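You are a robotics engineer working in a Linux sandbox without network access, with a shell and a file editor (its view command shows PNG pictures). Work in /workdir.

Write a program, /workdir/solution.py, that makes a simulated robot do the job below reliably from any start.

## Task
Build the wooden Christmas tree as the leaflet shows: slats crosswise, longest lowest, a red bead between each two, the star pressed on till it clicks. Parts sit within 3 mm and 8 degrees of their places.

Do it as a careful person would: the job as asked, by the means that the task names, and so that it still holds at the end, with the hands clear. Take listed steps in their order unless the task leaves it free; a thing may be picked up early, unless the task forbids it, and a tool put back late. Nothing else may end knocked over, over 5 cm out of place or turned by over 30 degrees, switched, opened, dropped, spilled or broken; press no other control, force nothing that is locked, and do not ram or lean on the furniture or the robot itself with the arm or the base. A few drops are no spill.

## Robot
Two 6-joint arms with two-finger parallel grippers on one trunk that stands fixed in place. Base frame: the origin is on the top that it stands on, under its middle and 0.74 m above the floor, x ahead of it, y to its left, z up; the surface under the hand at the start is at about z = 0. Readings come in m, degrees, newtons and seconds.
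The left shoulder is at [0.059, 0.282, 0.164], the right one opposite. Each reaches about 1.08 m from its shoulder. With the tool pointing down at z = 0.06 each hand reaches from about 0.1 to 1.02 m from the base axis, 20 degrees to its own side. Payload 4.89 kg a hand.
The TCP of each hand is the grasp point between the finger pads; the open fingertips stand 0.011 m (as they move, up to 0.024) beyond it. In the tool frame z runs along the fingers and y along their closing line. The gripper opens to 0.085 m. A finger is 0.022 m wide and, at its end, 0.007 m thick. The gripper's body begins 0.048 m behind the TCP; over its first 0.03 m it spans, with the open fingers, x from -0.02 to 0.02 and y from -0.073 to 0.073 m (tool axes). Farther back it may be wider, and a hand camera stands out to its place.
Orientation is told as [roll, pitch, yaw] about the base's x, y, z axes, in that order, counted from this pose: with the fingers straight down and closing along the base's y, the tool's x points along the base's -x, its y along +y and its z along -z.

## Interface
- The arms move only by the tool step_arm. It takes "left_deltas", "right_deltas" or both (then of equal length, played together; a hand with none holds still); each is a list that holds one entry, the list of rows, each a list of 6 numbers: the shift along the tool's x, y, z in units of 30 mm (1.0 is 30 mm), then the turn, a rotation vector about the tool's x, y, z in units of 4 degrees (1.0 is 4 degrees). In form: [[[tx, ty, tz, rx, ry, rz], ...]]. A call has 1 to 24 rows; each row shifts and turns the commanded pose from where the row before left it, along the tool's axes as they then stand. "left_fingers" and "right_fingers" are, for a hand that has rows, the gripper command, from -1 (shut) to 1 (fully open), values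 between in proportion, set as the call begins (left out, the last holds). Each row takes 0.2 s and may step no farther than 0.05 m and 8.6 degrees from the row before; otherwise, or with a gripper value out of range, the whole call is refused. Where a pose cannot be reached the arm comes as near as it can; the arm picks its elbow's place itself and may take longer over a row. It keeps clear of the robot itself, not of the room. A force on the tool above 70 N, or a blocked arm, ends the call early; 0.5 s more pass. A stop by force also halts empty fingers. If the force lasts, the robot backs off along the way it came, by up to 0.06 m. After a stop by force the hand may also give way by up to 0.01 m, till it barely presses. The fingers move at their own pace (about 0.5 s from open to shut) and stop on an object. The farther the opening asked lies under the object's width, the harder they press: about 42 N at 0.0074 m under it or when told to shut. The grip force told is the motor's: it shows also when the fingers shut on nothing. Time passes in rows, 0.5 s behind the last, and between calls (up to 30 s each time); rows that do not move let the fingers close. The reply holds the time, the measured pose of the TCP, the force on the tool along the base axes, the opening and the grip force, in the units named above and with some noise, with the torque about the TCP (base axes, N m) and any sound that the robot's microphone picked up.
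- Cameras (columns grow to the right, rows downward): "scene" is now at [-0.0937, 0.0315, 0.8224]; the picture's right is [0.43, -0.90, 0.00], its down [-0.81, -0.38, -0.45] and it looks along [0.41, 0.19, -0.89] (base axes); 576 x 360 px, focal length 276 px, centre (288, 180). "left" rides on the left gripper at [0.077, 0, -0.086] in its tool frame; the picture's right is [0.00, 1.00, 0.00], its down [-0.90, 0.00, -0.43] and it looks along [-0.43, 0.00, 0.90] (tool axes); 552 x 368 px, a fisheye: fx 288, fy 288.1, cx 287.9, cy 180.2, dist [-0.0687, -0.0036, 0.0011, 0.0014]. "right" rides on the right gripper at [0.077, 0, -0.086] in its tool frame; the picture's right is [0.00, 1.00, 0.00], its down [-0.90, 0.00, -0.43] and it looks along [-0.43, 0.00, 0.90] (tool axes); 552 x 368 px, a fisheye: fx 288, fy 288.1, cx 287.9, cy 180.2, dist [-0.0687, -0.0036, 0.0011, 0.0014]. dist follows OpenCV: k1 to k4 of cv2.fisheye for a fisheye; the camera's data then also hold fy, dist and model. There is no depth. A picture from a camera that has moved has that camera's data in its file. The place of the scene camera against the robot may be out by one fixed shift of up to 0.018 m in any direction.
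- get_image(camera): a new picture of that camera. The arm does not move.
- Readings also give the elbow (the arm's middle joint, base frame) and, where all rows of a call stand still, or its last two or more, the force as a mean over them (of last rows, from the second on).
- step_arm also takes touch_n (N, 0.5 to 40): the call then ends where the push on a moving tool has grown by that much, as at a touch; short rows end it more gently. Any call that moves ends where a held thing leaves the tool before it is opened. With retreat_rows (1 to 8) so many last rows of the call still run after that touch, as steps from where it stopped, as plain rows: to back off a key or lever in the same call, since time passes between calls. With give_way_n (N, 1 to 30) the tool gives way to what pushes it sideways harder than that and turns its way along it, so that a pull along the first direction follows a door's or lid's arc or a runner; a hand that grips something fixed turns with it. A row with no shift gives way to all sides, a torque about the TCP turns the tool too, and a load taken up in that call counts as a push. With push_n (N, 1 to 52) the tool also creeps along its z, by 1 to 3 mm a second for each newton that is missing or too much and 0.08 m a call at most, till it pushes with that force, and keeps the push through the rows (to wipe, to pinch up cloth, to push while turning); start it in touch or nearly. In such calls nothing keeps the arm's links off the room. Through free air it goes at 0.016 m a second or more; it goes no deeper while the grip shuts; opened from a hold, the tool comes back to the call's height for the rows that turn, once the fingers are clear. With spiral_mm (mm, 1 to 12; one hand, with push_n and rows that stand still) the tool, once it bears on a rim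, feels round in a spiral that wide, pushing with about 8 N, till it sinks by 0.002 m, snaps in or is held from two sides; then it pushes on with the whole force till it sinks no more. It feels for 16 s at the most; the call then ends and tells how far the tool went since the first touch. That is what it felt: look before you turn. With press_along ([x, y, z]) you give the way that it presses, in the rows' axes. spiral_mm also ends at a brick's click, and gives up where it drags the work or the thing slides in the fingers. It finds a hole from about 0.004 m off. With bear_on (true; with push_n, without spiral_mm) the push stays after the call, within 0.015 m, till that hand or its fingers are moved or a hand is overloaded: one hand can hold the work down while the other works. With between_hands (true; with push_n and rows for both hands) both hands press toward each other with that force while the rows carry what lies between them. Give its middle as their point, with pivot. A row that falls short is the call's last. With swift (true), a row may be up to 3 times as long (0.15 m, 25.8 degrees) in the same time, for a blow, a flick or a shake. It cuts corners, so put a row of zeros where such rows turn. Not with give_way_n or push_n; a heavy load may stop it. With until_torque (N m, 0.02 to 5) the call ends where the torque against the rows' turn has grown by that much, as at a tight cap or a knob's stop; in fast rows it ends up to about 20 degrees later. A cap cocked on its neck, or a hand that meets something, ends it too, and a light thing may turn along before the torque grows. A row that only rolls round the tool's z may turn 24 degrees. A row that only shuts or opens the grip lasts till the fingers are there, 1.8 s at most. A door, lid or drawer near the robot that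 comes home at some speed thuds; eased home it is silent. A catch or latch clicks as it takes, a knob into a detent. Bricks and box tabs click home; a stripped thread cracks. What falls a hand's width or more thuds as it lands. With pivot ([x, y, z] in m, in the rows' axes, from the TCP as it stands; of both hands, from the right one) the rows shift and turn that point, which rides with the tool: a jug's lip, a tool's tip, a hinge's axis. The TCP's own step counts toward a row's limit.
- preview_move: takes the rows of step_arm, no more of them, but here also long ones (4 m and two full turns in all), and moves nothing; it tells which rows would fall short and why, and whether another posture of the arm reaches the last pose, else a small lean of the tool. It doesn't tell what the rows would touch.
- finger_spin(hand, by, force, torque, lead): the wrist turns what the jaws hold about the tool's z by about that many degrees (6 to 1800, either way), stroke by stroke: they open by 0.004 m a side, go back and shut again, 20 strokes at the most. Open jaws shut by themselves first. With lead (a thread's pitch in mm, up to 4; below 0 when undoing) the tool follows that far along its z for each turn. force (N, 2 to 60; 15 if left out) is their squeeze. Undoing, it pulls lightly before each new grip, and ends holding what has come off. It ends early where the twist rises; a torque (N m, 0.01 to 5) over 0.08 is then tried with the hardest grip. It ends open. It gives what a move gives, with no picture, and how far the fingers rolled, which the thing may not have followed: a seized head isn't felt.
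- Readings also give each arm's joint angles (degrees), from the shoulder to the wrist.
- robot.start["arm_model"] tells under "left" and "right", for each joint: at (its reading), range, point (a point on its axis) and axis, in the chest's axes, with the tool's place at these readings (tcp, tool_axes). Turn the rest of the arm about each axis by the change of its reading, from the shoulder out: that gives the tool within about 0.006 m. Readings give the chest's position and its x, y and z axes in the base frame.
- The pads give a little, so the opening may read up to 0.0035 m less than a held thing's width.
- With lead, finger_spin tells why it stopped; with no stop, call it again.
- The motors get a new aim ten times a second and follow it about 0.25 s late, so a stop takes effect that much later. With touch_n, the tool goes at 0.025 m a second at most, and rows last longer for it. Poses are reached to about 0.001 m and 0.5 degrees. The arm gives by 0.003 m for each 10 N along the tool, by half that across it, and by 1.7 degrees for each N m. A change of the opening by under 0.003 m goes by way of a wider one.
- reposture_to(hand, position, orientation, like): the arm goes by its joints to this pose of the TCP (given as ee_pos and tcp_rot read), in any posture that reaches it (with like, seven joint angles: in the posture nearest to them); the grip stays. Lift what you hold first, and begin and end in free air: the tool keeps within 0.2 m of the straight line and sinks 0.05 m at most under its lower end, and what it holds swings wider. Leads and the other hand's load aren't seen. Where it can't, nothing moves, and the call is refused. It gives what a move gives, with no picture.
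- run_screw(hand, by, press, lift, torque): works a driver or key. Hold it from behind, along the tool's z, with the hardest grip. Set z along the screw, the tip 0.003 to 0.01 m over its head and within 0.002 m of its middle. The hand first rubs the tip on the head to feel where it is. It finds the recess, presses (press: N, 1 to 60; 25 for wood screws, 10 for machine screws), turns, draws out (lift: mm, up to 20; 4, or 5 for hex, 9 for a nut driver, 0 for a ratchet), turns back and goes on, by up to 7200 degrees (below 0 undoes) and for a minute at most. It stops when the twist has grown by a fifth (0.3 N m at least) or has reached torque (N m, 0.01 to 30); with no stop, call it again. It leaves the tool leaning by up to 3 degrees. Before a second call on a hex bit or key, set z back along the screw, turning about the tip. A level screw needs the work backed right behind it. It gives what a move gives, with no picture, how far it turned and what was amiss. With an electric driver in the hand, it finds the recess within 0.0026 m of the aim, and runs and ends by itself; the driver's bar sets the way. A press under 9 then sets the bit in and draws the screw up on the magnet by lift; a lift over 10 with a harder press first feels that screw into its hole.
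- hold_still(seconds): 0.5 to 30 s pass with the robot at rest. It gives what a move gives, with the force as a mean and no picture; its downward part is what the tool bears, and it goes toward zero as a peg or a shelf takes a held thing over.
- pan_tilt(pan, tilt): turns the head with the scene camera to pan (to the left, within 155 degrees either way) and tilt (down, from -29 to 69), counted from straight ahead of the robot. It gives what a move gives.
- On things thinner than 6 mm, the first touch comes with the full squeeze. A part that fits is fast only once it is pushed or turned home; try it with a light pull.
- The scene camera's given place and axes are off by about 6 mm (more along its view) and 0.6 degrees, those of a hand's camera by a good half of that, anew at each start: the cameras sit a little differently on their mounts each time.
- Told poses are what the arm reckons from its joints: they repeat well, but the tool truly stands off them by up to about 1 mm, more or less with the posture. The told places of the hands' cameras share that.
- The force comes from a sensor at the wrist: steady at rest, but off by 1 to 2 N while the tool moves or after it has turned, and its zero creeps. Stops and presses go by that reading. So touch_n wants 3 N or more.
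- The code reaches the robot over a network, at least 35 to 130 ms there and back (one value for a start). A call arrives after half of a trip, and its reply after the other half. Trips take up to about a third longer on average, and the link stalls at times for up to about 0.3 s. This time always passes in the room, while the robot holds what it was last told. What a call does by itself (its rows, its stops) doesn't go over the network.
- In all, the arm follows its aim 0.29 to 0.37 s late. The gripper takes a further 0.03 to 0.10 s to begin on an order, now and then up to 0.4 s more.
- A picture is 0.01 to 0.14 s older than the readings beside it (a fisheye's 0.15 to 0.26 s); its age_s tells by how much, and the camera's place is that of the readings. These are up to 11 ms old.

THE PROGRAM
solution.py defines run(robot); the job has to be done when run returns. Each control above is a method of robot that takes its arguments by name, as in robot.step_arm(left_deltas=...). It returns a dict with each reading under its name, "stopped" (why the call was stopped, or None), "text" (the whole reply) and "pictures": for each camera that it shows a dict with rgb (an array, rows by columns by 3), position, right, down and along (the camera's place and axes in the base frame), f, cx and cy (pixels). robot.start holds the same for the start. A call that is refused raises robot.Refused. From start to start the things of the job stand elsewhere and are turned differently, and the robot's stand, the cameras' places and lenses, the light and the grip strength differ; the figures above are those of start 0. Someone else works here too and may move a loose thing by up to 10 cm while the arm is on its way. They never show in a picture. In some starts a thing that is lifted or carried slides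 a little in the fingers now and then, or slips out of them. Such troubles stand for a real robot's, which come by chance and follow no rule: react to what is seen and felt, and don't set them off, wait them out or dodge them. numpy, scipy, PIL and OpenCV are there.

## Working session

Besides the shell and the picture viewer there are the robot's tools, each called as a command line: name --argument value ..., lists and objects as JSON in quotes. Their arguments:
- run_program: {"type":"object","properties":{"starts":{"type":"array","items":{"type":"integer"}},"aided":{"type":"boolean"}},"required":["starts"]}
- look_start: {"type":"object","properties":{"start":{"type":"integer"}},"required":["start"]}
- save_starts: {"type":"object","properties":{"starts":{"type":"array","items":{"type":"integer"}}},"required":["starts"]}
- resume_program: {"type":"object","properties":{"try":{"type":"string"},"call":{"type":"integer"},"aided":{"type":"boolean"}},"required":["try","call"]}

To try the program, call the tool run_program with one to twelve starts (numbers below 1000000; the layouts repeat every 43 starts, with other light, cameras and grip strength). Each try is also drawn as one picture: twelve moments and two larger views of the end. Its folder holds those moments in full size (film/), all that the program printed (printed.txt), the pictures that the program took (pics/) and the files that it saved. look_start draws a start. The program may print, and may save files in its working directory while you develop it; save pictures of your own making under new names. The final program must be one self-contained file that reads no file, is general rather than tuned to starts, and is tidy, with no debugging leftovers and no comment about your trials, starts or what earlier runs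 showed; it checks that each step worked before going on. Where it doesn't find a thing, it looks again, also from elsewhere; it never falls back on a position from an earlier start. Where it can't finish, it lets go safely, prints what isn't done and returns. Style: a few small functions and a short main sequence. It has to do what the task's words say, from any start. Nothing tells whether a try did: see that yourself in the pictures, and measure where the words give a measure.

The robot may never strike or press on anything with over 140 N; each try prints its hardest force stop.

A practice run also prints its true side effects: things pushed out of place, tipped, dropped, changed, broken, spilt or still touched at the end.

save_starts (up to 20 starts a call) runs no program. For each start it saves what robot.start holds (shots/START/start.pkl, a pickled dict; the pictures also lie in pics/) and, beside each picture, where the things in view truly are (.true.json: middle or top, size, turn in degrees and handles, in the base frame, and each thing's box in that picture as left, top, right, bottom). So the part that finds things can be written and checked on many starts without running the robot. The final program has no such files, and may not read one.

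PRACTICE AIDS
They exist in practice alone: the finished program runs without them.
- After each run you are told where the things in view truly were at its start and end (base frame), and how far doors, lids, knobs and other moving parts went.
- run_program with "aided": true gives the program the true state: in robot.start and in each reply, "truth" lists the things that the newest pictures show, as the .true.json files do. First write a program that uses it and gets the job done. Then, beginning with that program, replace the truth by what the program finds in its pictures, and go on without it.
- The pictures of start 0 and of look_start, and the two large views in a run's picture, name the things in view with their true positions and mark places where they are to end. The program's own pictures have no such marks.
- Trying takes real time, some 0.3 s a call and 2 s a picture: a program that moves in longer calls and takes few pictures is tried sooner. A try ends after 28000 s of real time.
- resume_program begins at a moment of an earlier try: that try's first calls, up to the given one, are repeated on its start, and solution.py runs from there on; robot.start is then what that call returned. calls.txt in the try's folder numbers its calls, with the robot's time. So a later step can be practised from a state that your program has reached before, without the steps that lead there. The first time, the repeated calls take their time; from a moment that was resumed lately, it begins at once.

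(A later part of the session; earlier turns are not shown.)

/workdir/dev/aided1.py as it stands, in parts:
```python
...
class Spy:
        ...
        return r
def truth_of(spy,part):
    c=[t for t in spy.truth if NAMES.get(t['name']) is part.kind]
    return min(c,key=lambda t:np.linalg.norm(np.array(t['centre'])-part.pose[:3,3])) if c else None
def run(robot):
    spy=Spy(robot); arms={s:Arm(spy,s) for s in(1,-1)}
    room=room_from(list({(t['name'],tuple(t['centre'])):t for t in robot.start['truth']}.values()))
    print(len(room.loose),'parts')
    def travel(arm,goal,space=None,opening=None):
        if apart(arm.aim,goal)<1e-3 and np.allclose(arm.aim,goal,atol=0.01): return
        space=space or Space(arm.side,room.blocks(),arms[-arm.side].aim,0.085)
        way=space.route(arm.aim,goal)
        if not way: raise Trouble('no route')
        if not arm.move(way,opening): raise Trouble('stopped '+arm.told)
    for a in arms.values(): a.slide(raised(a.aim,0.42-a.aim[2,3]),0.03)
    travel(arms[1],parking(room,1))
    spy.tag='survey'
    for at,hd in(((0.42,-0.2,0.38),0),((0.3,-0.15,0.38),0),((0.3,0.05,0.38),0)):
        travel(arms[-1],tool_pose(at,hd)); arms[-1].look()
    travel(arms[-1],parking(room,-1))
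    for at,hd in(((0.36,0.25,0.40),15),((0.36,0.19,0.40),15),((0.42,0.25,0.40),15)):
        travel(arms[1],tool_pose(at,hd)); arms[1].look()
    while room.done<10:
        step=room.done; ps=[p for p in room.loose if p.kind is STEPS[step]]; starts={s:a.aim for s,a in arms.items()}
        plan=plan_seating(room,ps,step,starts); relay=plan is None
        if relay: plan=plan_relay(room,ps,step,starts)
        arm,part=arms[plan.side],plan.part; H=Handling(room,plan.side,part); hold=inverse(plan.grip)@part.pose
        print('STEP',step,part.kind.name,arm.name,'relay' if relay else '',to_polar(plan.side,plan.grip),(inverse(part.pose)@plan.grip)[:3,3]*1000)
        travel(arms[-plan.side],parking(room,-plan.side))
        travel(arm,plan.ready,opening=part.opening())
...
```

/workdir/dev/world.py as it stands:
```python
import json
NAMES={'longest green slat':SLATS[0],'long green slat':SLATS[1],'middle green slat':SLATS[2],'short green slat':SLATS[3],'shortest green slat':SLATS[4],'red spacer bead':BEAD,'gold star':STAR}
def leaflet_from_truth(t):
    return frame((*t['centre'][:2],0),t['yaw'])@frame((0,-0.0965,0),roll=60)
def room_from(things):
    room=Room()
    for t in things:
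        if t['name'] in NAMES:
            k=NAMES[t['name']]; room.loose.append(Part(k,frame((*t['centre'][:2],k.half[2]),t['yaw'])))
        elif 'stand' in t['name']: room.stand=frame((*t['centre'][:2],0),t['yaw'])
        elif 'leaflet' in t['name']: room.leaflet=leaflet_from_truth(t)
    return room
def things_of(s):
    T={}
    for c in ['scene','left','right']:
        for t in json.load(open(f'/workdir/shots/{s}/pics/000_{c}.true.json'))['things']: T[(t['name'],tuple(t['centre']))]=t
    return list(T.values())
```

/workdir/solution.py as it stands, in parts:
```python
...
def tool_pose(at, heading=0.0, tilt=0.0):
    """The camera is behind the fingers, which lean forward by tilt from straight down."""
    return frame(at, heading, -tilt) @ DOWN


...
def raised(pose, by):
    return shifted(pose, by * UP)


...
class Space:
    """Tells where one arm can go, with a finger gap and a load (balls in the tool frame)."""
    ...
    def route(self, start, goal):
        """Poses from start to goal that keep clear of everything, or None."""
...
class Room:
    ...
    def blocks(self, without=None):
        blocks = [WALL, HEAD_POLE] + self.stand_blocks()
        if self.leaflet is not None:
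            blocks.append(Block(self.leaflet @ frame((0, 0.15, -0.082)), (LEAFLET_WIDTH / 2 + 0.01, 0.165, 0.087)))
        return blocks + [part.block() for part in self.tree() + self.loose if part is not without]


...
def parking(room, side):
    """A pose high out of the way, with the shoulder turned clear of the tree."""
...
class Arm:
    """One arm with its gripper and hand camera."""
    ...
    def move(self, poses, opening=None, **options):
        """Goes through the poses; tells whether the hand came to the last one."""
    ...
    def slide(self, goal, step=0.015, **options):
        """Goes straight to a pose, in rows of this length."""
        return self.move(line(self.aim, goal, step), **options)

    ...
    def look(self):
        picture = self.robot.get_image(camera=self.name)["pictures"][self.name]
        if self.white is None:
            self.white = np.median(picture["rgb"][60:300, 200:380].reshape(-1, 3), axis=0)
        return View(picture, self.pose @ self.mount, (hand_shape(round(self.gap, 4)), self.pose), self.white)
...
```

View /workdir/dev/a.png

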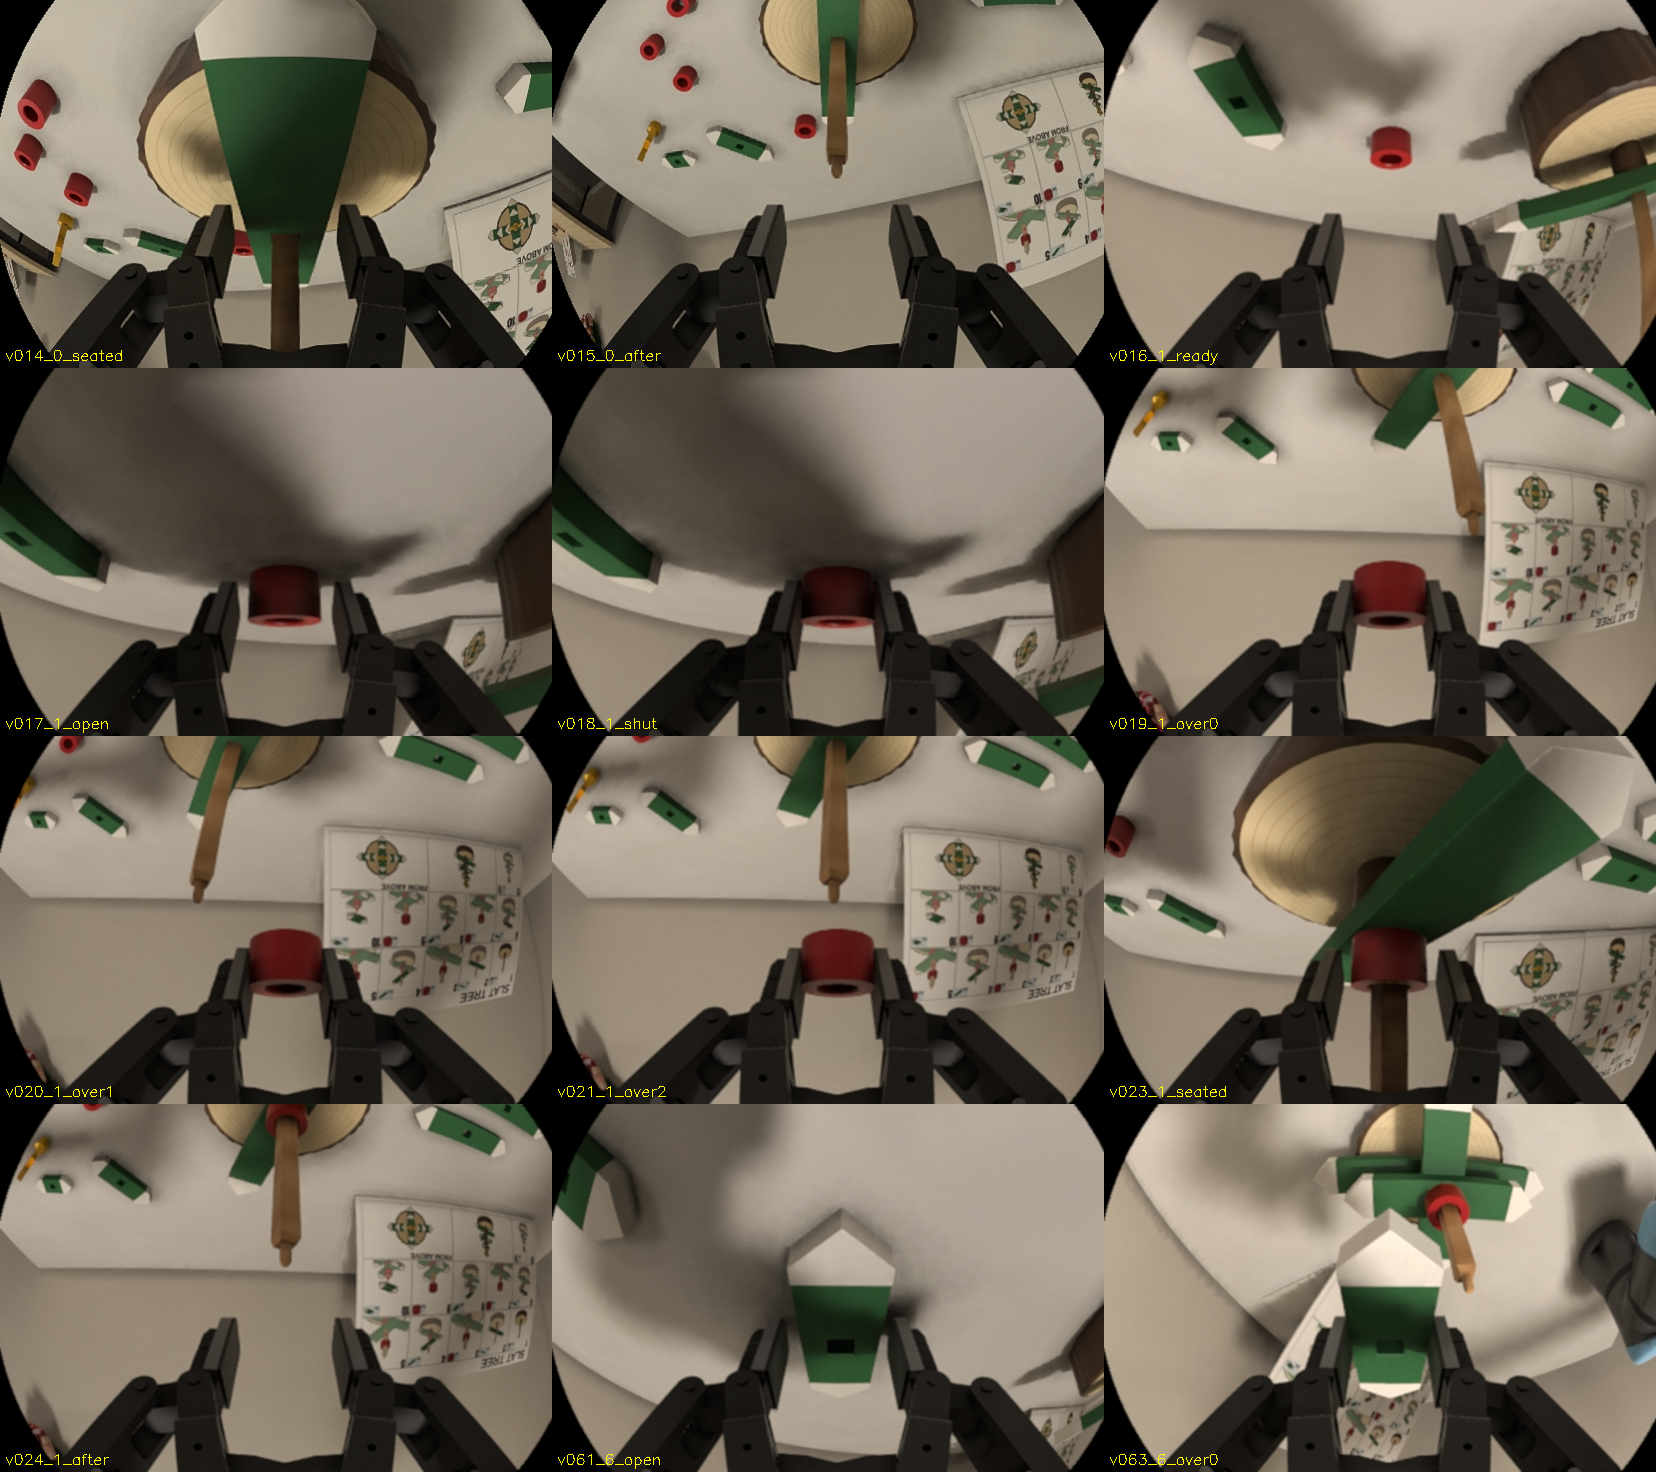

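```bash
cd /workdir && python - <<'E'
s=open('dev/aided1.py').read()
spy=s[:s.index('def truth_of')]
open('dev/spy.py','w').write(spy)
open('dev/collect.py','w').write('''
def run(robot):
    spy=Spy(robot); arms={s:Arm(spy,s) for s in(1,-1)}
    pickle.dump(dict(robot.start),open('start.pkl','wb'))
    room=room_from(list({(t['name'],tuple(t['centre'])):t for t in robot.start['truth']}.values()))
    def travel(arm,goal):
        way=Space(arm.side,room.blocks(),arms[-arm.side].aim,0.085).route(arm.aim,goal)
        if not way: print('no route',goal[:3,3]); return False
        return arm.move(way)
    for a in arms.values(): a.slide(raised(a.aim,0.42-a.aim[2,3]),0.03)
    travel(arms[1],parking(room,1))
    spy.tag='survey'
    for at,hd,tl in(((0.38,-0.25,0.40),0,-10),((0.32,-0.10,0.40),0,-10),((0.36,0.06,0.40),15,-10)):
        if travel(arms[-1],tool_pose(at,hd,tl)): arms[-1].look()
    travel(arms[-1],parking(room,-1))
    for at,hd,tl in(((0.42,0.2,0.40),15,0),((0.33,0.26,0.40),15,-10),((0.36,0.42,0.40),0,-10)):
        if travel(arms[1],tool_pose(at,hd,tl)): arms[1].look()
''')
E
cat src/[a-f]_*.py dev/world.py dev/spy.py dev/collect.py > solution.py
```

```text
(no output)
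```

run_program --starts '[0,2,3,4,5,6,7,8,9,10,11,12]' --aided true

```text
start 0: the program ran to its end; ended at 37 s after 17 calls; force stops 0; side effects: none; picture: runs/007_start0/film.png
truly, at the start (base frame, m): log tree stand middle [0.129, 0.213, 0.114], turned 176.0 degrees; longest green slat middle [0.391, 0.533, 0.007], turned -101.0 degrees; red spacer bead middle [0.274, 0.226, 0.011], turned -11.0 degrees; long green slat middle [0.194, 0.46, 0.007], turned -62.0 degrees; red spacer bead middle [0.287, 0.141, 0.011], turned -88.0 degrees; middle green slat middle [0.313, 0.454, 0.007], turned -90.0 degrees; red spacer bead middle [0.347, 0.15, 0.011], turned -91.0 degrees; short green slat middle [0.402, 0.04, 0.007], turned -85.0 degrees; red spacer bead middle [0.296, 0.04, 0.011], turned 139.0 degrees; shortest green slat middle [0.403, -0.094, 0.007], turned -153.0 degrees; gold star middle [0.301, -0.126, 0.04], turned -78.0 degrees; slat tree leaflet middle [0.591, 0.551, 0.133], turned -92.0 degrees
truly, at the end (base frame, m): log tree stand middle [0.129, 0.213, 0.114], turned 176.0 degrees; longest green slat middle [0.391, 0.533, 0.007], turned -101.0 degrees; red spacer bead middle [0.274, 0.226, 0.011], turned -11.0 degrees; long green slat middle [0.194, 0.46, 0.007], turned -62.0 degrees; red spacer bead middle [0.287, 0.141, 0.011], turned -88.0 degrees; middle green slat middle [0.313, 0.454, 0.007], turned -90.0 degrees; red spacer bead middle [0.347, 0.15, 0.011], turned -91.0 degrees; short green slat middle [0.402, 0.04, 0.007], turned -85.0 degrees; red spacer bead middle [0.296, 0.04, 0.011], turned 139.0 degrees; shortest green slat middle [0.403, -0.094, 0.007], turned -153.0 degrees; gold star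 middle [0.301, -0.126, 0.04], turned -78.0 degrees
      1.7 l n=5 {} pos [0.5121, 0.2819, 0.4203] rot [0.0, 0.0, 0.1] F [0.3, 0.1, 0.0] M [-0.01, 0.05, -0.02] gap 0.0852 gf 0.0  {"left joints allow a turn about the tool's z of": [170.0, -170.0]}
      3.4 r n=5 {} pos [0.512, -0.2815, 0.4203] rot [0.0, 0.1, -0.1] F [-0.9, 0.1, -0.4] M [-0.01, -0.14, -0.02] gap 0.0852 gf 0.2  {"right joints allow a turn about the tool's z of": [170.0, -170.0]}
      8.8 l n=24 {} pos [0.3661, 0.0856, 0.6692] rot [-0.1, -45.3, -30.4] F [2.5, -1.3, -1.7] M [-0.01, 0.08, 0.06] gap 0.0852 gf 0.0  {"left joints allow a turn about the tool's z of": [170.0, -170.0]}
     11.3 l n=9 {} pos [0.2872, 0.0547, 0.7737] rot [-0.1, -60.1, -39.9] F [3.3, -1.5, -1.9] M [-0.11, 0.04, -0.03] gap 0.0852 gf 0.1  {"left joints allow a turn about the tool's z of": [170.0, -170.0]}
     13.2 r n=6 {} pos [0.3794, -0.2504, 0.4] rot [0.1, 10.0, 0.0] F [0.2, -0.3, -0.2] M [0.06, 0.01, -0.01] gap 0.0852 gf 0.1  {"right joints allow a turn about the tool's z of": [170.0, -180.0]}
     15.8 r n=9 {} pos [0.3191, -0.0998, 0.4004] rot [0.0, 10.0, 0.0] F [-0.6, 0.3, -0.2] M [-0.04, -0.11, 0.0] gap 0.0852 gf 0.1  {"right joints allow a turn about the tool's z of": [140.0, -200.0]}
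     18.5 r n=10 {} pos [0.36, 0.0604, 0.4005] rot [-0.1, 10.2, 15.1] F [-0.4, -0.2, -0.1] M [0.02, -0.11, 0.0] gap 0.0852 gf 0.1  {"right joints allow a turn about the tool's z of": [140.0, -200.0]}
     24.0 r n=24 {} pos [0.4881, -0.186, 0.6004] rot [0.3, -34.0, 5.4] F [0.3, 0.4, 1.3] M [-0.04, 0.15, -0.02] gap 0.0852 gf 0.2  {"right joints allow a turn about the tool's z of": [160.0, -180.0]}
     27.5 r n=14 {} pos [0.4702, -0.286, 0.7733] rot [-0.3, -59.9, 0.3] F [0.7, 0.3, 1.9] M [0.03, 0.34, -0.03] gap 0.0852 gf 0.1  {"right joints allow a turn about the tool's z of": [170.0, -170.0]}
     33.0 l n=24 {} pos [0.4157, 0.1954, 0.4203] rot [-0.2, -4.6, 10.6] F [-1.3, -0.4, 0.0] M [0.03, -0.18, 0.01] gap 0.0852 gf 0.0  {"left joints allow a turn about the tool's z of": [200.0, -150.0]}
     34.1 l n=2 {} pos [0.4202, 0.2007, 0.4008] rot [0.0, 0.1, 14.9] F [-1.8, -0.1, 0.7] M [0.0, -0.23, 0.0] gap 0.0852 gf 0.2  {"left joints allow a turn about the tool's z of": [200.0, -140.0]}
     37.0 l n=11 {} pos [0.3298, 0.2607, 0.4007] rot [0.0, 10.0, 14.9] F [-0.4, -0.3, 0.5] M [0.07, -0.04, -0.03] gap 0.0852 gf 0.1  {"left joints allow a turn about the tool's z of": [190.0, -150.0]}
no route [0.36 0.42 0.4 ]

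start 2: the program ran to its end; ended at 36 s after 17 calls; force stops 0; side effects: none; picture: runs/007_start2/film.png
truly, at the start (base frame, m): log tree stand middle [0.216, 0.209, 0.114], turned 31.0 degrees; longest green slat middle [0.381, 0.468, 0.007], turned -91.0 degrees; red spacer bead middle [0.224, 0.053, 0.011], turned 29.0 degrees; long green slat middle [0.241, 0.488, 0.007], turned -95.0 degrees; red spacer bead middle [0.142, 0.051, 0.011], turned -104.0 degrees; middle green slat middle [0.307, 0.478, 0.007], turned -86.0 degrees; red spacer bead middle [0.377, 0.111, 0.011], turned 112.0 degrees; short green slat middle [0.416, -0.04, 0.007], turned -60.0 degrees; red spacer bead middle [0.252, -0.066, 0.011], turned -63.0 degrees; shortest green slat middle [0.431, -0.2, 0.007], turned -122.0 degrees; gold star middle [0.249, -0.187, 0.04], turned -56.0 degrees; slat tree leaflet middle [0.542, 0.483, 0.133], turned -93.0 degrees
truly, at the end (base frame, m): log tree stand middle [0.216, 0.209, 0.114], turned 31.0 degrees; longest green slat middle [0.381, 0.468, 0.007], turned -91.0 degrees; red spacer bead middle [0.224, 0.053, 0.011], turned 29.0 degrees; long green slat middle [0.241, 0.488, 0.007], turned -95.0 degrees; red spacer bead middle [0.142, 0.051, 0.011], turned -104.0 degrees; middle green slat middle [0.307, 0.478, 0.007], turned -86.0 degrees; red spacer bead middle [0.377, 0.111, 0.011], turned 112.0 degrees; short green slat middle [0.416, -0.04, 0.007], turned -60.0 degrees; red spacer bead middle [0.252, -0.066, 0.011], turned -63.0 degrees; shortest green slat middle [0.431, -0.2, 0.007], turned -122.0 degrees; gold star middle [0.249, -0.187, 0.04], turned -56.0 degrees; slat tree leaflet middle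 [0.542, 0.483, 0.133], turned -93.0 degrees
      1.9 l n=6 {} pos [0.4797, 0.4096, 0.4197] rot [0.0, 0.0, 0.0] F [0.3, -0.3, -0.1] M [0.02, 0.03, -0.02] gap 0.0851 gf 0.1  {"left joints allow a turn about the tool's z of": [150.0, -190.0]}
      3.4 r n=4 {} pos [0.5424, -0.1437, 0.4198] rot [0.0, 0.0, 0.0] F [0.1, 0.0, -0.2] M [0.0, 0.0, -0.01] gap 0.0851 gf 0.1  {"right joints allow a turn about the tool's z of": [160.0, -190.0]}
      8.9 l n=24 {} pos [0.4411, 0.2171, 0.7734] rot [0.4, -59.9, -10.3] F [-1.8, -0.5, 1.1] M [0.05, -0.02, 0.12] gap 0.0851 gf 0.1  {"left joints allow a turn about the tool's z of": [170.0, -170.0]}
     11.7 r n=10 {} pos [0.3799, -0.25, 0.3999] rot [0.2, 10.0, 0.0] F [0.2, 0.1, 0.2] M [-0.01, 0.01, -0.01] gap 0.0851 gf 0.1  {"right joints allow a turn about the tool's z of": [170.0, -180.0]}
     14.4 r n=9 {} pos [0.3204, -0.1001, 0.4002] rot [0.0, 9.9, 0.0] F [-0.4, -0.5, 0.2] M [0.08, -0.07, 0.0] gap 0.0851 gf 0.2  {"right joints allow a turn about the tool's z of": [140.0, -200.0]}
     17.2 r n=10 {} pos [0.3597, 0.0598, 0.4002] rot [-0.2, 10.2, 14.8] F [-0.5, -0.2, 0.7] M [0.05, -0.12, 0.01] gap 0.0851 gf 0.0  {"right joints allow a turn about the tool's z of": [140.0, -200.0]}
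     22.9 r n=24 {} pos [0.4884, -0.1865, 0.5995] rot [0.0, -34.1, 5.6] F [0.9, -0.8, -1.4] M [0.12, 0.03, 0.04] gap 0.0851 gf 0.2  {"right joints allow a turn about the tool's z of": [160.0, -180.0]}
     26.4 r n=14 {} pos [0.4708, -0.2857, 0.7733] rot [-0.3, -60.0, 0.5] F [1.0, -1.1, -2.0] M [0.1, -0.12, 0.06] gap 0.0851 gf 0.1  {"right joints allow a turn about the tool's z of": [170.0, -170.0]}
     31.2 l n=20 {} pos [0.4202, 0.2001, 0.4001] rot [0.2, 0.0, 15.1] F [0.7, -0.1, 0.8] M [0.0, 0.12, 0.0] gap 0.0851 gf 0.1  {"left joints allow a turn about the tool's z of": [200.0, -140.0]}
     33.5 l n=7 {} pos [0.3309, 0.2597, 0.401] rot [-0.3, 10.1, 15.1] F [0.8, 0.3, -0.1] M [-0.04, 0.13, -0.02] gap 0.0851 gf 0.1  {"left joints allow a turn about the tool's z of": [190.0, -150.0]}
     36.1 l n=9 {} pos [0.3609, 0.4196, 0.4011] rot [-0.1, 10.2, 0.2] F [0.8, -0.5, 0.0] M [0.08, 0.1, -0.04] gap 0.0851 gf 0.0  {"left joints allow a turn about the tool's z of": [150.0, -190.0]}

start 3: the program ran to its end; ended at 37 s after 17 calls; force stops 0; side effects: none; picture: runs/007_start3/film.png
truly, at the start (base frame, m): log tree stand middle [0.396, 0.156, 0.114], turned -102.0 degrees; longest green slat middle [0.467, 0.406, 0.007], turned -94.0 degrees; red spacer bead middle [0.289, -0.013, 0.011], turned -72.0 degrees; long green slat middle [0.178, 0.343, 0.007], turned 92.0 degrees; red spacer bead middle [0.414, -0.031, 0.011], turned -95.0 degrees; middle green slat middle [0.35, 0.404, 0.007], turned 72.0 degrees; red spacer bead middle [0.358, -0.009, 0.011], turned -88.0 degrees; short green slat middle [0.517, -0.031, 0.007], turned 103.0 degrees; red spacer bead middle [0.352, -0.067, 0.011], turned -100.0 degrees; shortest green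 slat middle [0.338, -0.261, 0.007], turned 177.0 degrees; gold star middle [0.254, -0.188, 0.04], turned -136.0 degrees; slat tree leaflet middle [0.619, 0.385, 0.133], turned -94.0 degrees
truly, at the end (base frame, m): log tree stand middle [0.396, 0.156, 0.114], turned -102.0 degrees; longest green slat middle [0.467, 0.406, 0.007], turned -94.0 degrees; red spacer bead middle [0.289, -0.013, 0.011], turned -72.0 degrees; long green slat middle [0.178, 0.343, 0.007], turned 92.0 degrees; red spacer bead middle [0.414, -0.031, 0.011], turned -95.0 degrees; middle green slat middle [0.35, 0.404, 0.007], turned 72.0 degrees; red spacer bead middle [0.358, -0.009, 0.011], turned -88.0 degrees; short green slat middle [0.517, -0.031, 0.007], turned 103.0 degrees; red spacer bead middle [0.352, -0.067, 0.011], turned -100.0 degrees; shortest green slat middle [0.338, -0.261, 0.007], turned 177.0 degrees; gold star middle [0.254, -0.188, 0.04], turned -136.0 degrees; slat tree leaflet middle [0.619, 0.385, 0.133], turned -94.0 degrees
      2.0 l n=6 {} pos [0.6297, 0.3278, 0.4195] rot [0.0, -0.1, 0.1] F [0.2, 0.3, -0.2] M [-0.06, 0.02, -0.01] gap 0.0851 gf 0.1  {"left joints allow a turn about the tool's z of": [170.0, -180.0]}
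      3.4 r n=3 {} pos [0.5332, -0.1737, 0.4201] rot [0.0, 0.0, 0.0] F [-0.6, -0.4, -0.1] M [0.06, -0.08, 0.0] gap 0.0851 gf 0.0  {"right joints allow a turn about the tool's z of": [160.0, -180.0]}
      8.6 l n=22 {} pos [0.4691, 0.2861, 0.7726] rot [-0.3, -60.0, 0.4] F [-2.5, 0.8, 2.6] M [-0.09, 0.17, -0.16] gap 0.0851 gf 0.1  {"left joints allow a turn about the tool's z of": [170.0, -170.0]}
     11.2 r n=9 {} pos [0.3804, -0.25, 0.4001] rot [-0.1, 9.9, 0.0] F [0.1, -0.5, 1.0] M [0.05, -0.02, 0.0] gap 0.0851 gf 0.2  {"right joints allow a turn about the tool's z of": [170.0, -180.0]}
     14.1 r n=9 {} pos [0.3205, -0.1001, 0.4002] rot [-0.3, 9.9, 0.0] F [-0.4, -0.7, 0.8] M [0.1, -0.11, -0.03] gap 0.0851 gf 0.1  {"right joints allow a turn about the tool's z of": [140.0, -200.0]}
     17.1 r n=10 {} pos [0.3601, 0.0602, 0.4006] rot [0.1, 9.9, 15.1] F [-1.0, -0.6, 1.0] M [0.1, -0.19, 0.02] gap 0.0851 gf 0.0  {"right joints allow a turn about the tool's z of": [140.0, -200.0]}
     22.9 r n=24 {} pos [0.489, -0.1868, 0.5999] rot [0.2, -34.2, 5.5] F [0.7, 1.8, -2.0] M [-0.17, -0.02, -0.11] gap 0.0851 gf 0.0  {"right joints allow a turn about the tool's z of": [160.0, -180.0]}
     26.5 r n=14 {} pos [0.4714, -0.2862, 0.7733] rot [-0.4, -59.9, 0.5] F [0.2, 3.6, -2.9] M [-0.24, -0.26, -0.4] gap 0.0851 gf 0.1  {"right joints allow a turn about the tool's z of": [170.0, -170.0]}
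     31.7 l n=22 {} pos [0.4197, 0.1999, 0.3999] rot [0.2, 0.0, 15.1] F [0.4, 0.1, 0.8] M [0.0, 0.06, -0.01] gap 0.0851 gf 0.0  {"left joints allow a turn about the tool's z of": [200.0, -140.0]}
     34.1 l n=7 {} pos [0.3294, 0.2599, 0.3996] rot [-0.1, 9.8, 15.0] F [0.9, -0.8, 0.2] M [0.15, 0.12, -0.03] gap 0.0851 gf 0.0  {"left joints allow a turn about the tool's z of": [190.0, -150.0]}
     36.9 l n=9 {} pos [0.3592, 0.4198, 0.4] rot [-0.1, 10.1, 0.1] F [0.8, -0.3, -0.3] M [0.07, 0.1, -0.02] gap 0.0851 gf 0.0  {"left joints allow a turn about the tool's z of": [150.0, -190.0]}

start 4: the program ran to its end; ended at 36 s after 17 calls; force stops 0; side effects: none; picture: runs/007_start4/film.png
truly, at the start (base frame, m): log tree stand middle [0.365, 0.149, 0.114], turned 145.0 degrees; longest green slat middle [0.434, 0.428, 0.007], turned -97.0 degrees; red spacer bead middle [0.174, 0.108, 0.011], turned -90.0 degrees; long green slat middle [0.208, 0.281, 0.007], turned -86.0 degrees; red spacer bead middle [0.311, -0.137, 0.011], turned -121.0 degrees; middle green slat middle [0.323, 0.377, 0.007], turned -113.0 degrees; red spacer bead middle [0.303, -0.005, 0.011], turned 148.0 degrees; short green slat middle [0.452, -0.081, 0.007], turned 148.0 degrees; red spacer bead middle [0.308, -0.07, 0.011], turned -95.0 degrees; shortest green slat middle [0.439, -0.264, 0.007], turned -71.0 degrees; gold star middle [0.183, -0.096, 0.04], turned -113.0 degrees; slat tree leaflet middle [0.594, 0.276, 0.133], turned -90.0 degrees
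truly, at the end (base frame, m): log tree stand middle [0.365, 0.149, 0.114], turned 145.0 degrees; longest green slat middle [0.434, 0.428, 0.007], turned -97.0 degrees; red spacer bead middle [0.174, 0.108, 0.011], turned -90.0 degrees; long green slat middle [0.208, 0.281, 0.007], turned -86.0 degrees; red spacer bead middle [0.311, -0.137, 0.011], turned -121.0 degrees; middle green slat middle [0.323, 0.377, 0.007], turned -113.0 degrees; red spacer bead middle [0.303, -0.005, 0.011], turned 148.0 degrees; short green slat middle [0.452, -0.081, 0.007], turned 148.0 degrees; red spacer bead middle [0.308, -0.07, 0.011], turned -95.0 degrees; shortest green slat middle [0.439, -0.264, 0.007], turned -71.0 degrees; gold star middle [0.183, -0.096, 0.04], turned -113.0 degrees; slat tree leaflet middle [0.594, 0.276, 0.133], turned -90.0 degrees
      1.8 l n=5 {} pos [0.5812, 0.2181, 0.4195] rot [0.0, -0.1, 0.0] F [-0.4, 0.0, 0.1] M [-0.03, -0.07, -0.01] gap 0.0851 gf 0.2  {"left joints allow a turn about the tool's z of": [180.0, -160.0]}
      3.2 r n=3 {} pos [0.5996, -0.2345, 0.4204] rot [0.0, -0.1, 0.0] F [-0.1, 0.3, 0.2] M [-0.02, 0.0, -0.03] gap 0.0851 gf 0.0  {"right joints allow a turn about the tool's z of": [170.0, -180.0]}
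      8.4 l n=22 {} pos [0.4701, 0.2855, 0.7727] rot [-0.3, -59.8, 0.1] F [-2.1, -1.8, 1.2] M [0.01, -0.06, 0.38] gap 0.0851 gf 0.0  {"left joints allow a turn about the tool's z of": [170.0, -170.0]}
     10.7 r n=7 {} pos [0.3797, -0.2497, 0.3996] rot [0.0, 9.9, 0.0] F [-0.5, 0.3, 0.7] M [-0.03, -0.06, 0.02] gap 0.0851 gf 0.0  {"right joints allow a turn about the tool's z of": [170.0, -180.0]}
     13.4 r n=9 {} pos [0.3206, -0.1002, 0.3997] rot [-0.1, 10.0, 0.0] F [0.0, -0.4, 0.3] M [0.07, -0.03, -0.01] gap 0.0851 gf 0.0  {"right joints allow a turn about the tool's z of": [140.0, -200.0]}
     16.4 r n=10 {} pos [0.36, 0.0601, 0.3999] rot [-0.1, 10.0, 14.7] F [-0.8, 0.2, 0.4] M [-0.02, -0.12, 0.01] gap 0.0851 gf 0.1  {"right joints allow a turn about the tool's z of": [140.0, -200.0]}
     22.2 r n=24 {} pos [0.4881, -0.1864, 0.5996] rot [0.0, -34.1, 5.5] F [0.4, 0.5, -1.3] M [-0.05, -0.06, -0.11] gap 0.0851 gf 0.1  {"right joints allow a turn about the tool's z of": [160.0, -180.0]}
     25.8 r n=14 {} pos [0.4706, -0.2855, 0.7731] rot [0.0, -59.7, 0.2] F [1.3, 1.1, -3.0] M [-0.08, -0.28, -0.24] gap 0.0851 gf 0.1  {"right joints allow a turn about the tool's z of": [170.0, -170.0]}
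     31.1 l n=22 {} pos [0.4191, 0.1998, 0.4005] rot [0.2, 0.1, 15.0] F [0.1, 0.5, 0.0] M [-0.11, -0.03, 0.0] gap 0.0851 gf 0.0  {"left joints allow a turn about the tool's z of": [200.0, -140.0]}
     33.4 l n=7 {} pos [0.3297, 0.2598, 0.4004] rot [-0.2, 10.2, 15.0] F [0.7, -0.1, -0.1] M [0.0, 0.08, -0.05] gap 0.0851 gf 0.0  {"left joints allow a turn about the tool's z of": [190.0, -150.0]}
     36.2 l n=9 {} pos [0.3594, 0.4202, 0.4004] rot [0.0, 10.2, 0.2] F [1.7, 0.1, 0.4] M [-0.01, 0.22, -0.04] gap 0.0851 gf 0.1  {"left joints allow a turn about the tool's z of": [150.0, -190.0]}

start 5: the program ran to its end; ended at 36 s after 17 calls; force stops 0; side effects: none; picture: runs/007_start5/film.png
truly, at the start (base frame, m): log tree stand middle [0.329, 0.126, 0.114], turned 7.0 degrees; longest green slat middle [0.47, 0.355, 0.007], turned -87.0 degrees; red spacer bead middle [0.186, 0.072, 0.011], turned -100.0 degrees; long green slat middle [0.213, 0.347, 0.007], turned -52.0 degrees; red spacer bead middle [0.331, -0.125, 0.011], turned -99.0 degrees; middle green slat middle [0.37, 0.399, 0.007], turned 108.0 degrees; red spacer bead middle [0.425, -0.025, 0.011], turned -102.0 degrees; short green slat middle [0.498, 0.017, 0.007], turned -108.0 degrees; red spacer bead middle [0.359, -0.035, 0.011], turned 72.0 degrees; shortest green slat middle [0.51, -0.176, 0.007], turned 22.0 degrees; gold star middle [0.219, -0.079, 0.04], turned -119.0 degrees; slat tree leaflet middle [0.625, 0.391, 0.133], turned -84.0 degrees
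truly, at the end (base frame, m): log tree stand middle [0.329, 0.126, 0.114], turned 7.0 degrees; longest green slat middle [0.47, 0.355, 0.007], turned -87.0 degrees; red spacer bead middle [0.186, 0.072, 0.011], turned -100.0 degrees; long green slat middle [0.213, 0.347, 0.007], turned -52.0 degrees; red spacer bead middle [0.331, -0.125, 0.011], turned -99.0 degrees; middle green slat middle [0.37, 0.399, 0.007], turned 108.0 degrees; red spacer bead middle [0.425, -0.025, 0.011], turned -102.0 degrees; short green slat middle [0.498, 0.017, 0.007], turned -108.0 degrees; red spacer bead middle [0.359, -0.035, 0.011], turned 72.0 degrees; shortest green slat middle [0.51, -0.176, 0.007], turned 22.0 degrees; gold star middle [0.219, -0.079, 0.04], turned -119.0 degrees; slat tree leaflet middle [0.625, 0.391, 0.133], turned -84.0 degrees
      1.4 l n=3 {} pos [0.491, 0.2715, 0.4197] rot [0.0, 0.0, 0.0] F [0.0, 0.1, -0.4] M [-0.02, 0.0, 0.0] gap 0.0852 gf 0.0  {"left joints allow a turn about the tool's z of": [170.0, -170.0]}
      3.1 r n=5 {} pos [0.6484, -0.3031, 0.4194] rot [0.0, -0.1, 0.0] F [0.0, 0.1, -0.2] M [-0.02, 0.0, -0.03] gap 0.0852 gf 0.1  {"right joints allow a turn about the tool's z of": [170.0, -170.0]}
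      7.5 l n=18 {} pos [0.4705, 0.2869, 0.7729] rot [-0.2, -59.9, 0.2] F [1.2, 5.9, -0.7] M [-0.36, 0.04, -0.71] gap 0.0852 gf 0.0  {"left joints allow a turn about the tool's z of": [170.0, -170.0]}
     10.4 r n=11 {} pos [0.3795, -0.2502, 0.3991] rot [0.1, 9.9, 0.0] F [0.5, 0.8, 0.3] M [-0.09, 0.08, 0.01] gap 0.0852 gf 0.1  {"right joints allow a turn about the tool's z of": [170.0, -180.0]}
     13.1 r n=9 {} pos [0.3202, -0.0996, 0.3995] rot [0.0, 10.0, 0.0] F [0.4, -0.2, -0.2] M [0.03, 0.07, 0.01] gap 0.0852 gf 0.1  {"right joints allow a turn about the tool's z of": [140.0, -200.0]}
     16.0 r n=10 {} pos [0.3596, 0.0598, 0.3997] rot [-0.1, 10.0, 15.0] F [-0.7, 0.0, -0.5] M [-0.01, -0.11, -0.02] gap 0.0852 gf 0.0  {"right joints allow a turn about the tool's z of": [140.0, -200.0]}
     21.9 r n=24 {} pos [0.488, -0.1858, 0.599] rot [0.0, -34.1, 5.8] F [-1.0, 0.2, -0.7] M [-0.03, -0.19, -0.09] gap 0.0852 gf 0.0  {"right joints allow a turn about the tool's z of": [160.0, -180.0]}
     25.4 r n=14 {} pos [0.4698, -0.2856, 0.7723] rot [0.1, -59.9, 0.2] F [-1.8, 0.1, 0.0] M [-0.02, -0.14, -0.09] gap 0.0852 gf 0.0  {"right joints allow a turn about the tool's z of": [170.0, -170.0]}
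     30.6 l n=22 {} pos [0.4199, 0.2002, 0.4002] rot [-0.1, 0.0, 14.7] F [0.3, -0.2, 0.8] M [0.03, 0.05, 0.0] gap 0.0852 gf 0.0  {"left joints allow a turn about the tool's z of": [200.0, -140.0]}
     32.9 l n=7 {} pos [0.3301, 0.2602, 0.4009] rot [0.0, 10.2, 15.0] F [-0.1, -0.9, 0.6] M [0.13, -0.05, -0.03] gap 0.0852 gf 0.0  {"left joints allow a turn about the tool's z of": [190.0, -150.0]}
     35.5 l n=9 {} pos [0.3594, 0.4203, 0.4001] rot [-0.2, 10.0, 0.0] F [-0.7, -1.8, -0.1] M [0.24, -0.11, -0.04] gap 0.0852 gf 0.1  {"left joints allow a turn about the tool's z of": [150.0, -190.0]}

start 6: the program ran to its end; ended at 35 s after 17 calls; force stops 0; side effects: none; picture: runs/007_start6/film.png
truly, at the start (base frame, m): log tree stand middle [0.429, 0.144, 0.114], turned -169.0 degrees; longest green slat middle [0.453, 0.391, 0.007], turned -105.0 degrees; red spacer bead middle [0.225, 0.047, 0.011], turned -60.0 degrees; long green slat middle [0.275, 0.364, 0.007], turned -79.0 degrees; red spacer bead middle [0.254, -0.023, 0.011], turned -121.0 degrees; middle green slat middle [0.36, 0.44, 0.007], turned -94.0 degrees; red spacer bead middle [0.286, 0.079, 0.011], turned -92.0 degrees; short green slat middle [0.447, -0.074, 0.007], turned -56.0 degrees; red spacer bead middle [0.332, -0.105, 0.011], turned -89.0 degrees; shortest green slat middle [0.401, -0.224, 0.007], turned -135.0 degrees; gold star middle [0.298, -0.21, 0.04], turned -71.0 degrees; slat tree leaflet middle [0.624, 0.467, 0.133], turned -89.0 degrees
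truly, at the end (base frame, m): log tree stand middle [0.429, 0.144, 0.114], turned -169.0 degrees; longest green slat middle [0.453, 0.391, 0.007], turned -105.0 degrees; red spacer bead middle [0.225, 0.047, 0.011], turned -60.0 degrees; long green slat middle [0.275, 0.364, 0.007], turned -79.0 degrees; red spacer bead middle [0.254, -0.023, 0.011], turned -121.0 degrees; middle green slat middle [0.36, 0.44, 0.007], turned -94.0 degrees; red spacer bead middle [0.286, 0.079, 0.011], turned -92.0 degrees; short green slat middle [0.447, -0.074, 0.007], turned -56.0 degrees; red spacer bead middle [0.332, -0.105, 0.011], turned -89.0 degrees; shortest green slat middle [0.401, -0.224, 0.007], turned -135.0 degrees; gold star middle [0.298, -0.21, 0.04], turned -71.0 degrees; slat tree leaflet middle [0.624, 0.467, 0.133], turned -89.0 degrees
      1.4 l n=4 {} pos [0.5172, 0.2153, 0.4201] rot [0.0, 0.0, 0.0] F [0.2, 0.1, -0.9] M [0.0, 0.03, 0.0] gap 0.0852 gf 0.1  {"left joints allow a turn about the tool's z of": [180.0, -160.0]}
      3.1 r n=5 {} pos [0.5378, -0.1554, 0.42] rot [0.0, -0.1, 0.1] F [0.5, -0.2, -0.3] M [0.01, 0.06, -0.03] gap 0.0852 gf 0.1  {"right joints allow a turn about the tool's z of": [160.0, -190.0]}
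      8.0 l n=21 {} pos [0.4699, 0.2862, 0.7736] rot [-0.2, -60.0, 0.2] F [0.0, 0.2, -1.8] M [0.02, -0.23, -0.02] gap 0.0852 gf 0.0  {"left joints allow a turn about the tool's z of": [170.0, -170.0]}
     10.6 r n=10 {} pos [0.3797, -0.2503, 0.3996] rot [0.3, 10.1, 0.1] F [0.6, 0.1, -0.6] M [-0.02, 0.1, -0.03] gap 0.0852 gf 0.0  {"right joints allow a turn about the tool's z of": [170.0, -180.0]}
     13.1 r n=9 {} pos [0.3196, -0.1004, 0.3997] rot [-0.1, 9.9, 0.1] F [0.2, -0.2, -0.7] M [0.04, 0.04, -0.04] gap 0.0852 gf 0.1  {"right joints allow a turn about the tool's z of": [140.0, -200.0]}
     15.8 r n=10 {} pos [0.3601, 0.0599, 0.3995] rot [-0.3, 10.0, 14.7] F [-0.1, 0.0, -0.7] M [-0.03, -0.02, -0.03] gap 0.0852 gf 0.0  {"right joints allow a turn about the tool's z of": [140.0, -200.0]}
     21.4 r n=24 {} pos [0.4877, -0.1869, 0.5993] rot [-0.1, -34.1, 5.8] F [0.2, -1.1, 0.4] M [0.1, 0.03, 0.05] gap 0.0852 gf 0.1  {"right joints allow a turn about the tool's z of": [160.0, -180.0]}
     24.8 r n=14 {} pos [0.4702, -0.2864, 0.7728] rot [0.3, -59.9, -0.1] F [0.1, -2.4, 1.0] M [0.17, 0.11, 0.28] gap 0.0852 gf 0.1  {"right joints allow a turn about the tool's z of": [170.0, -170.0]}
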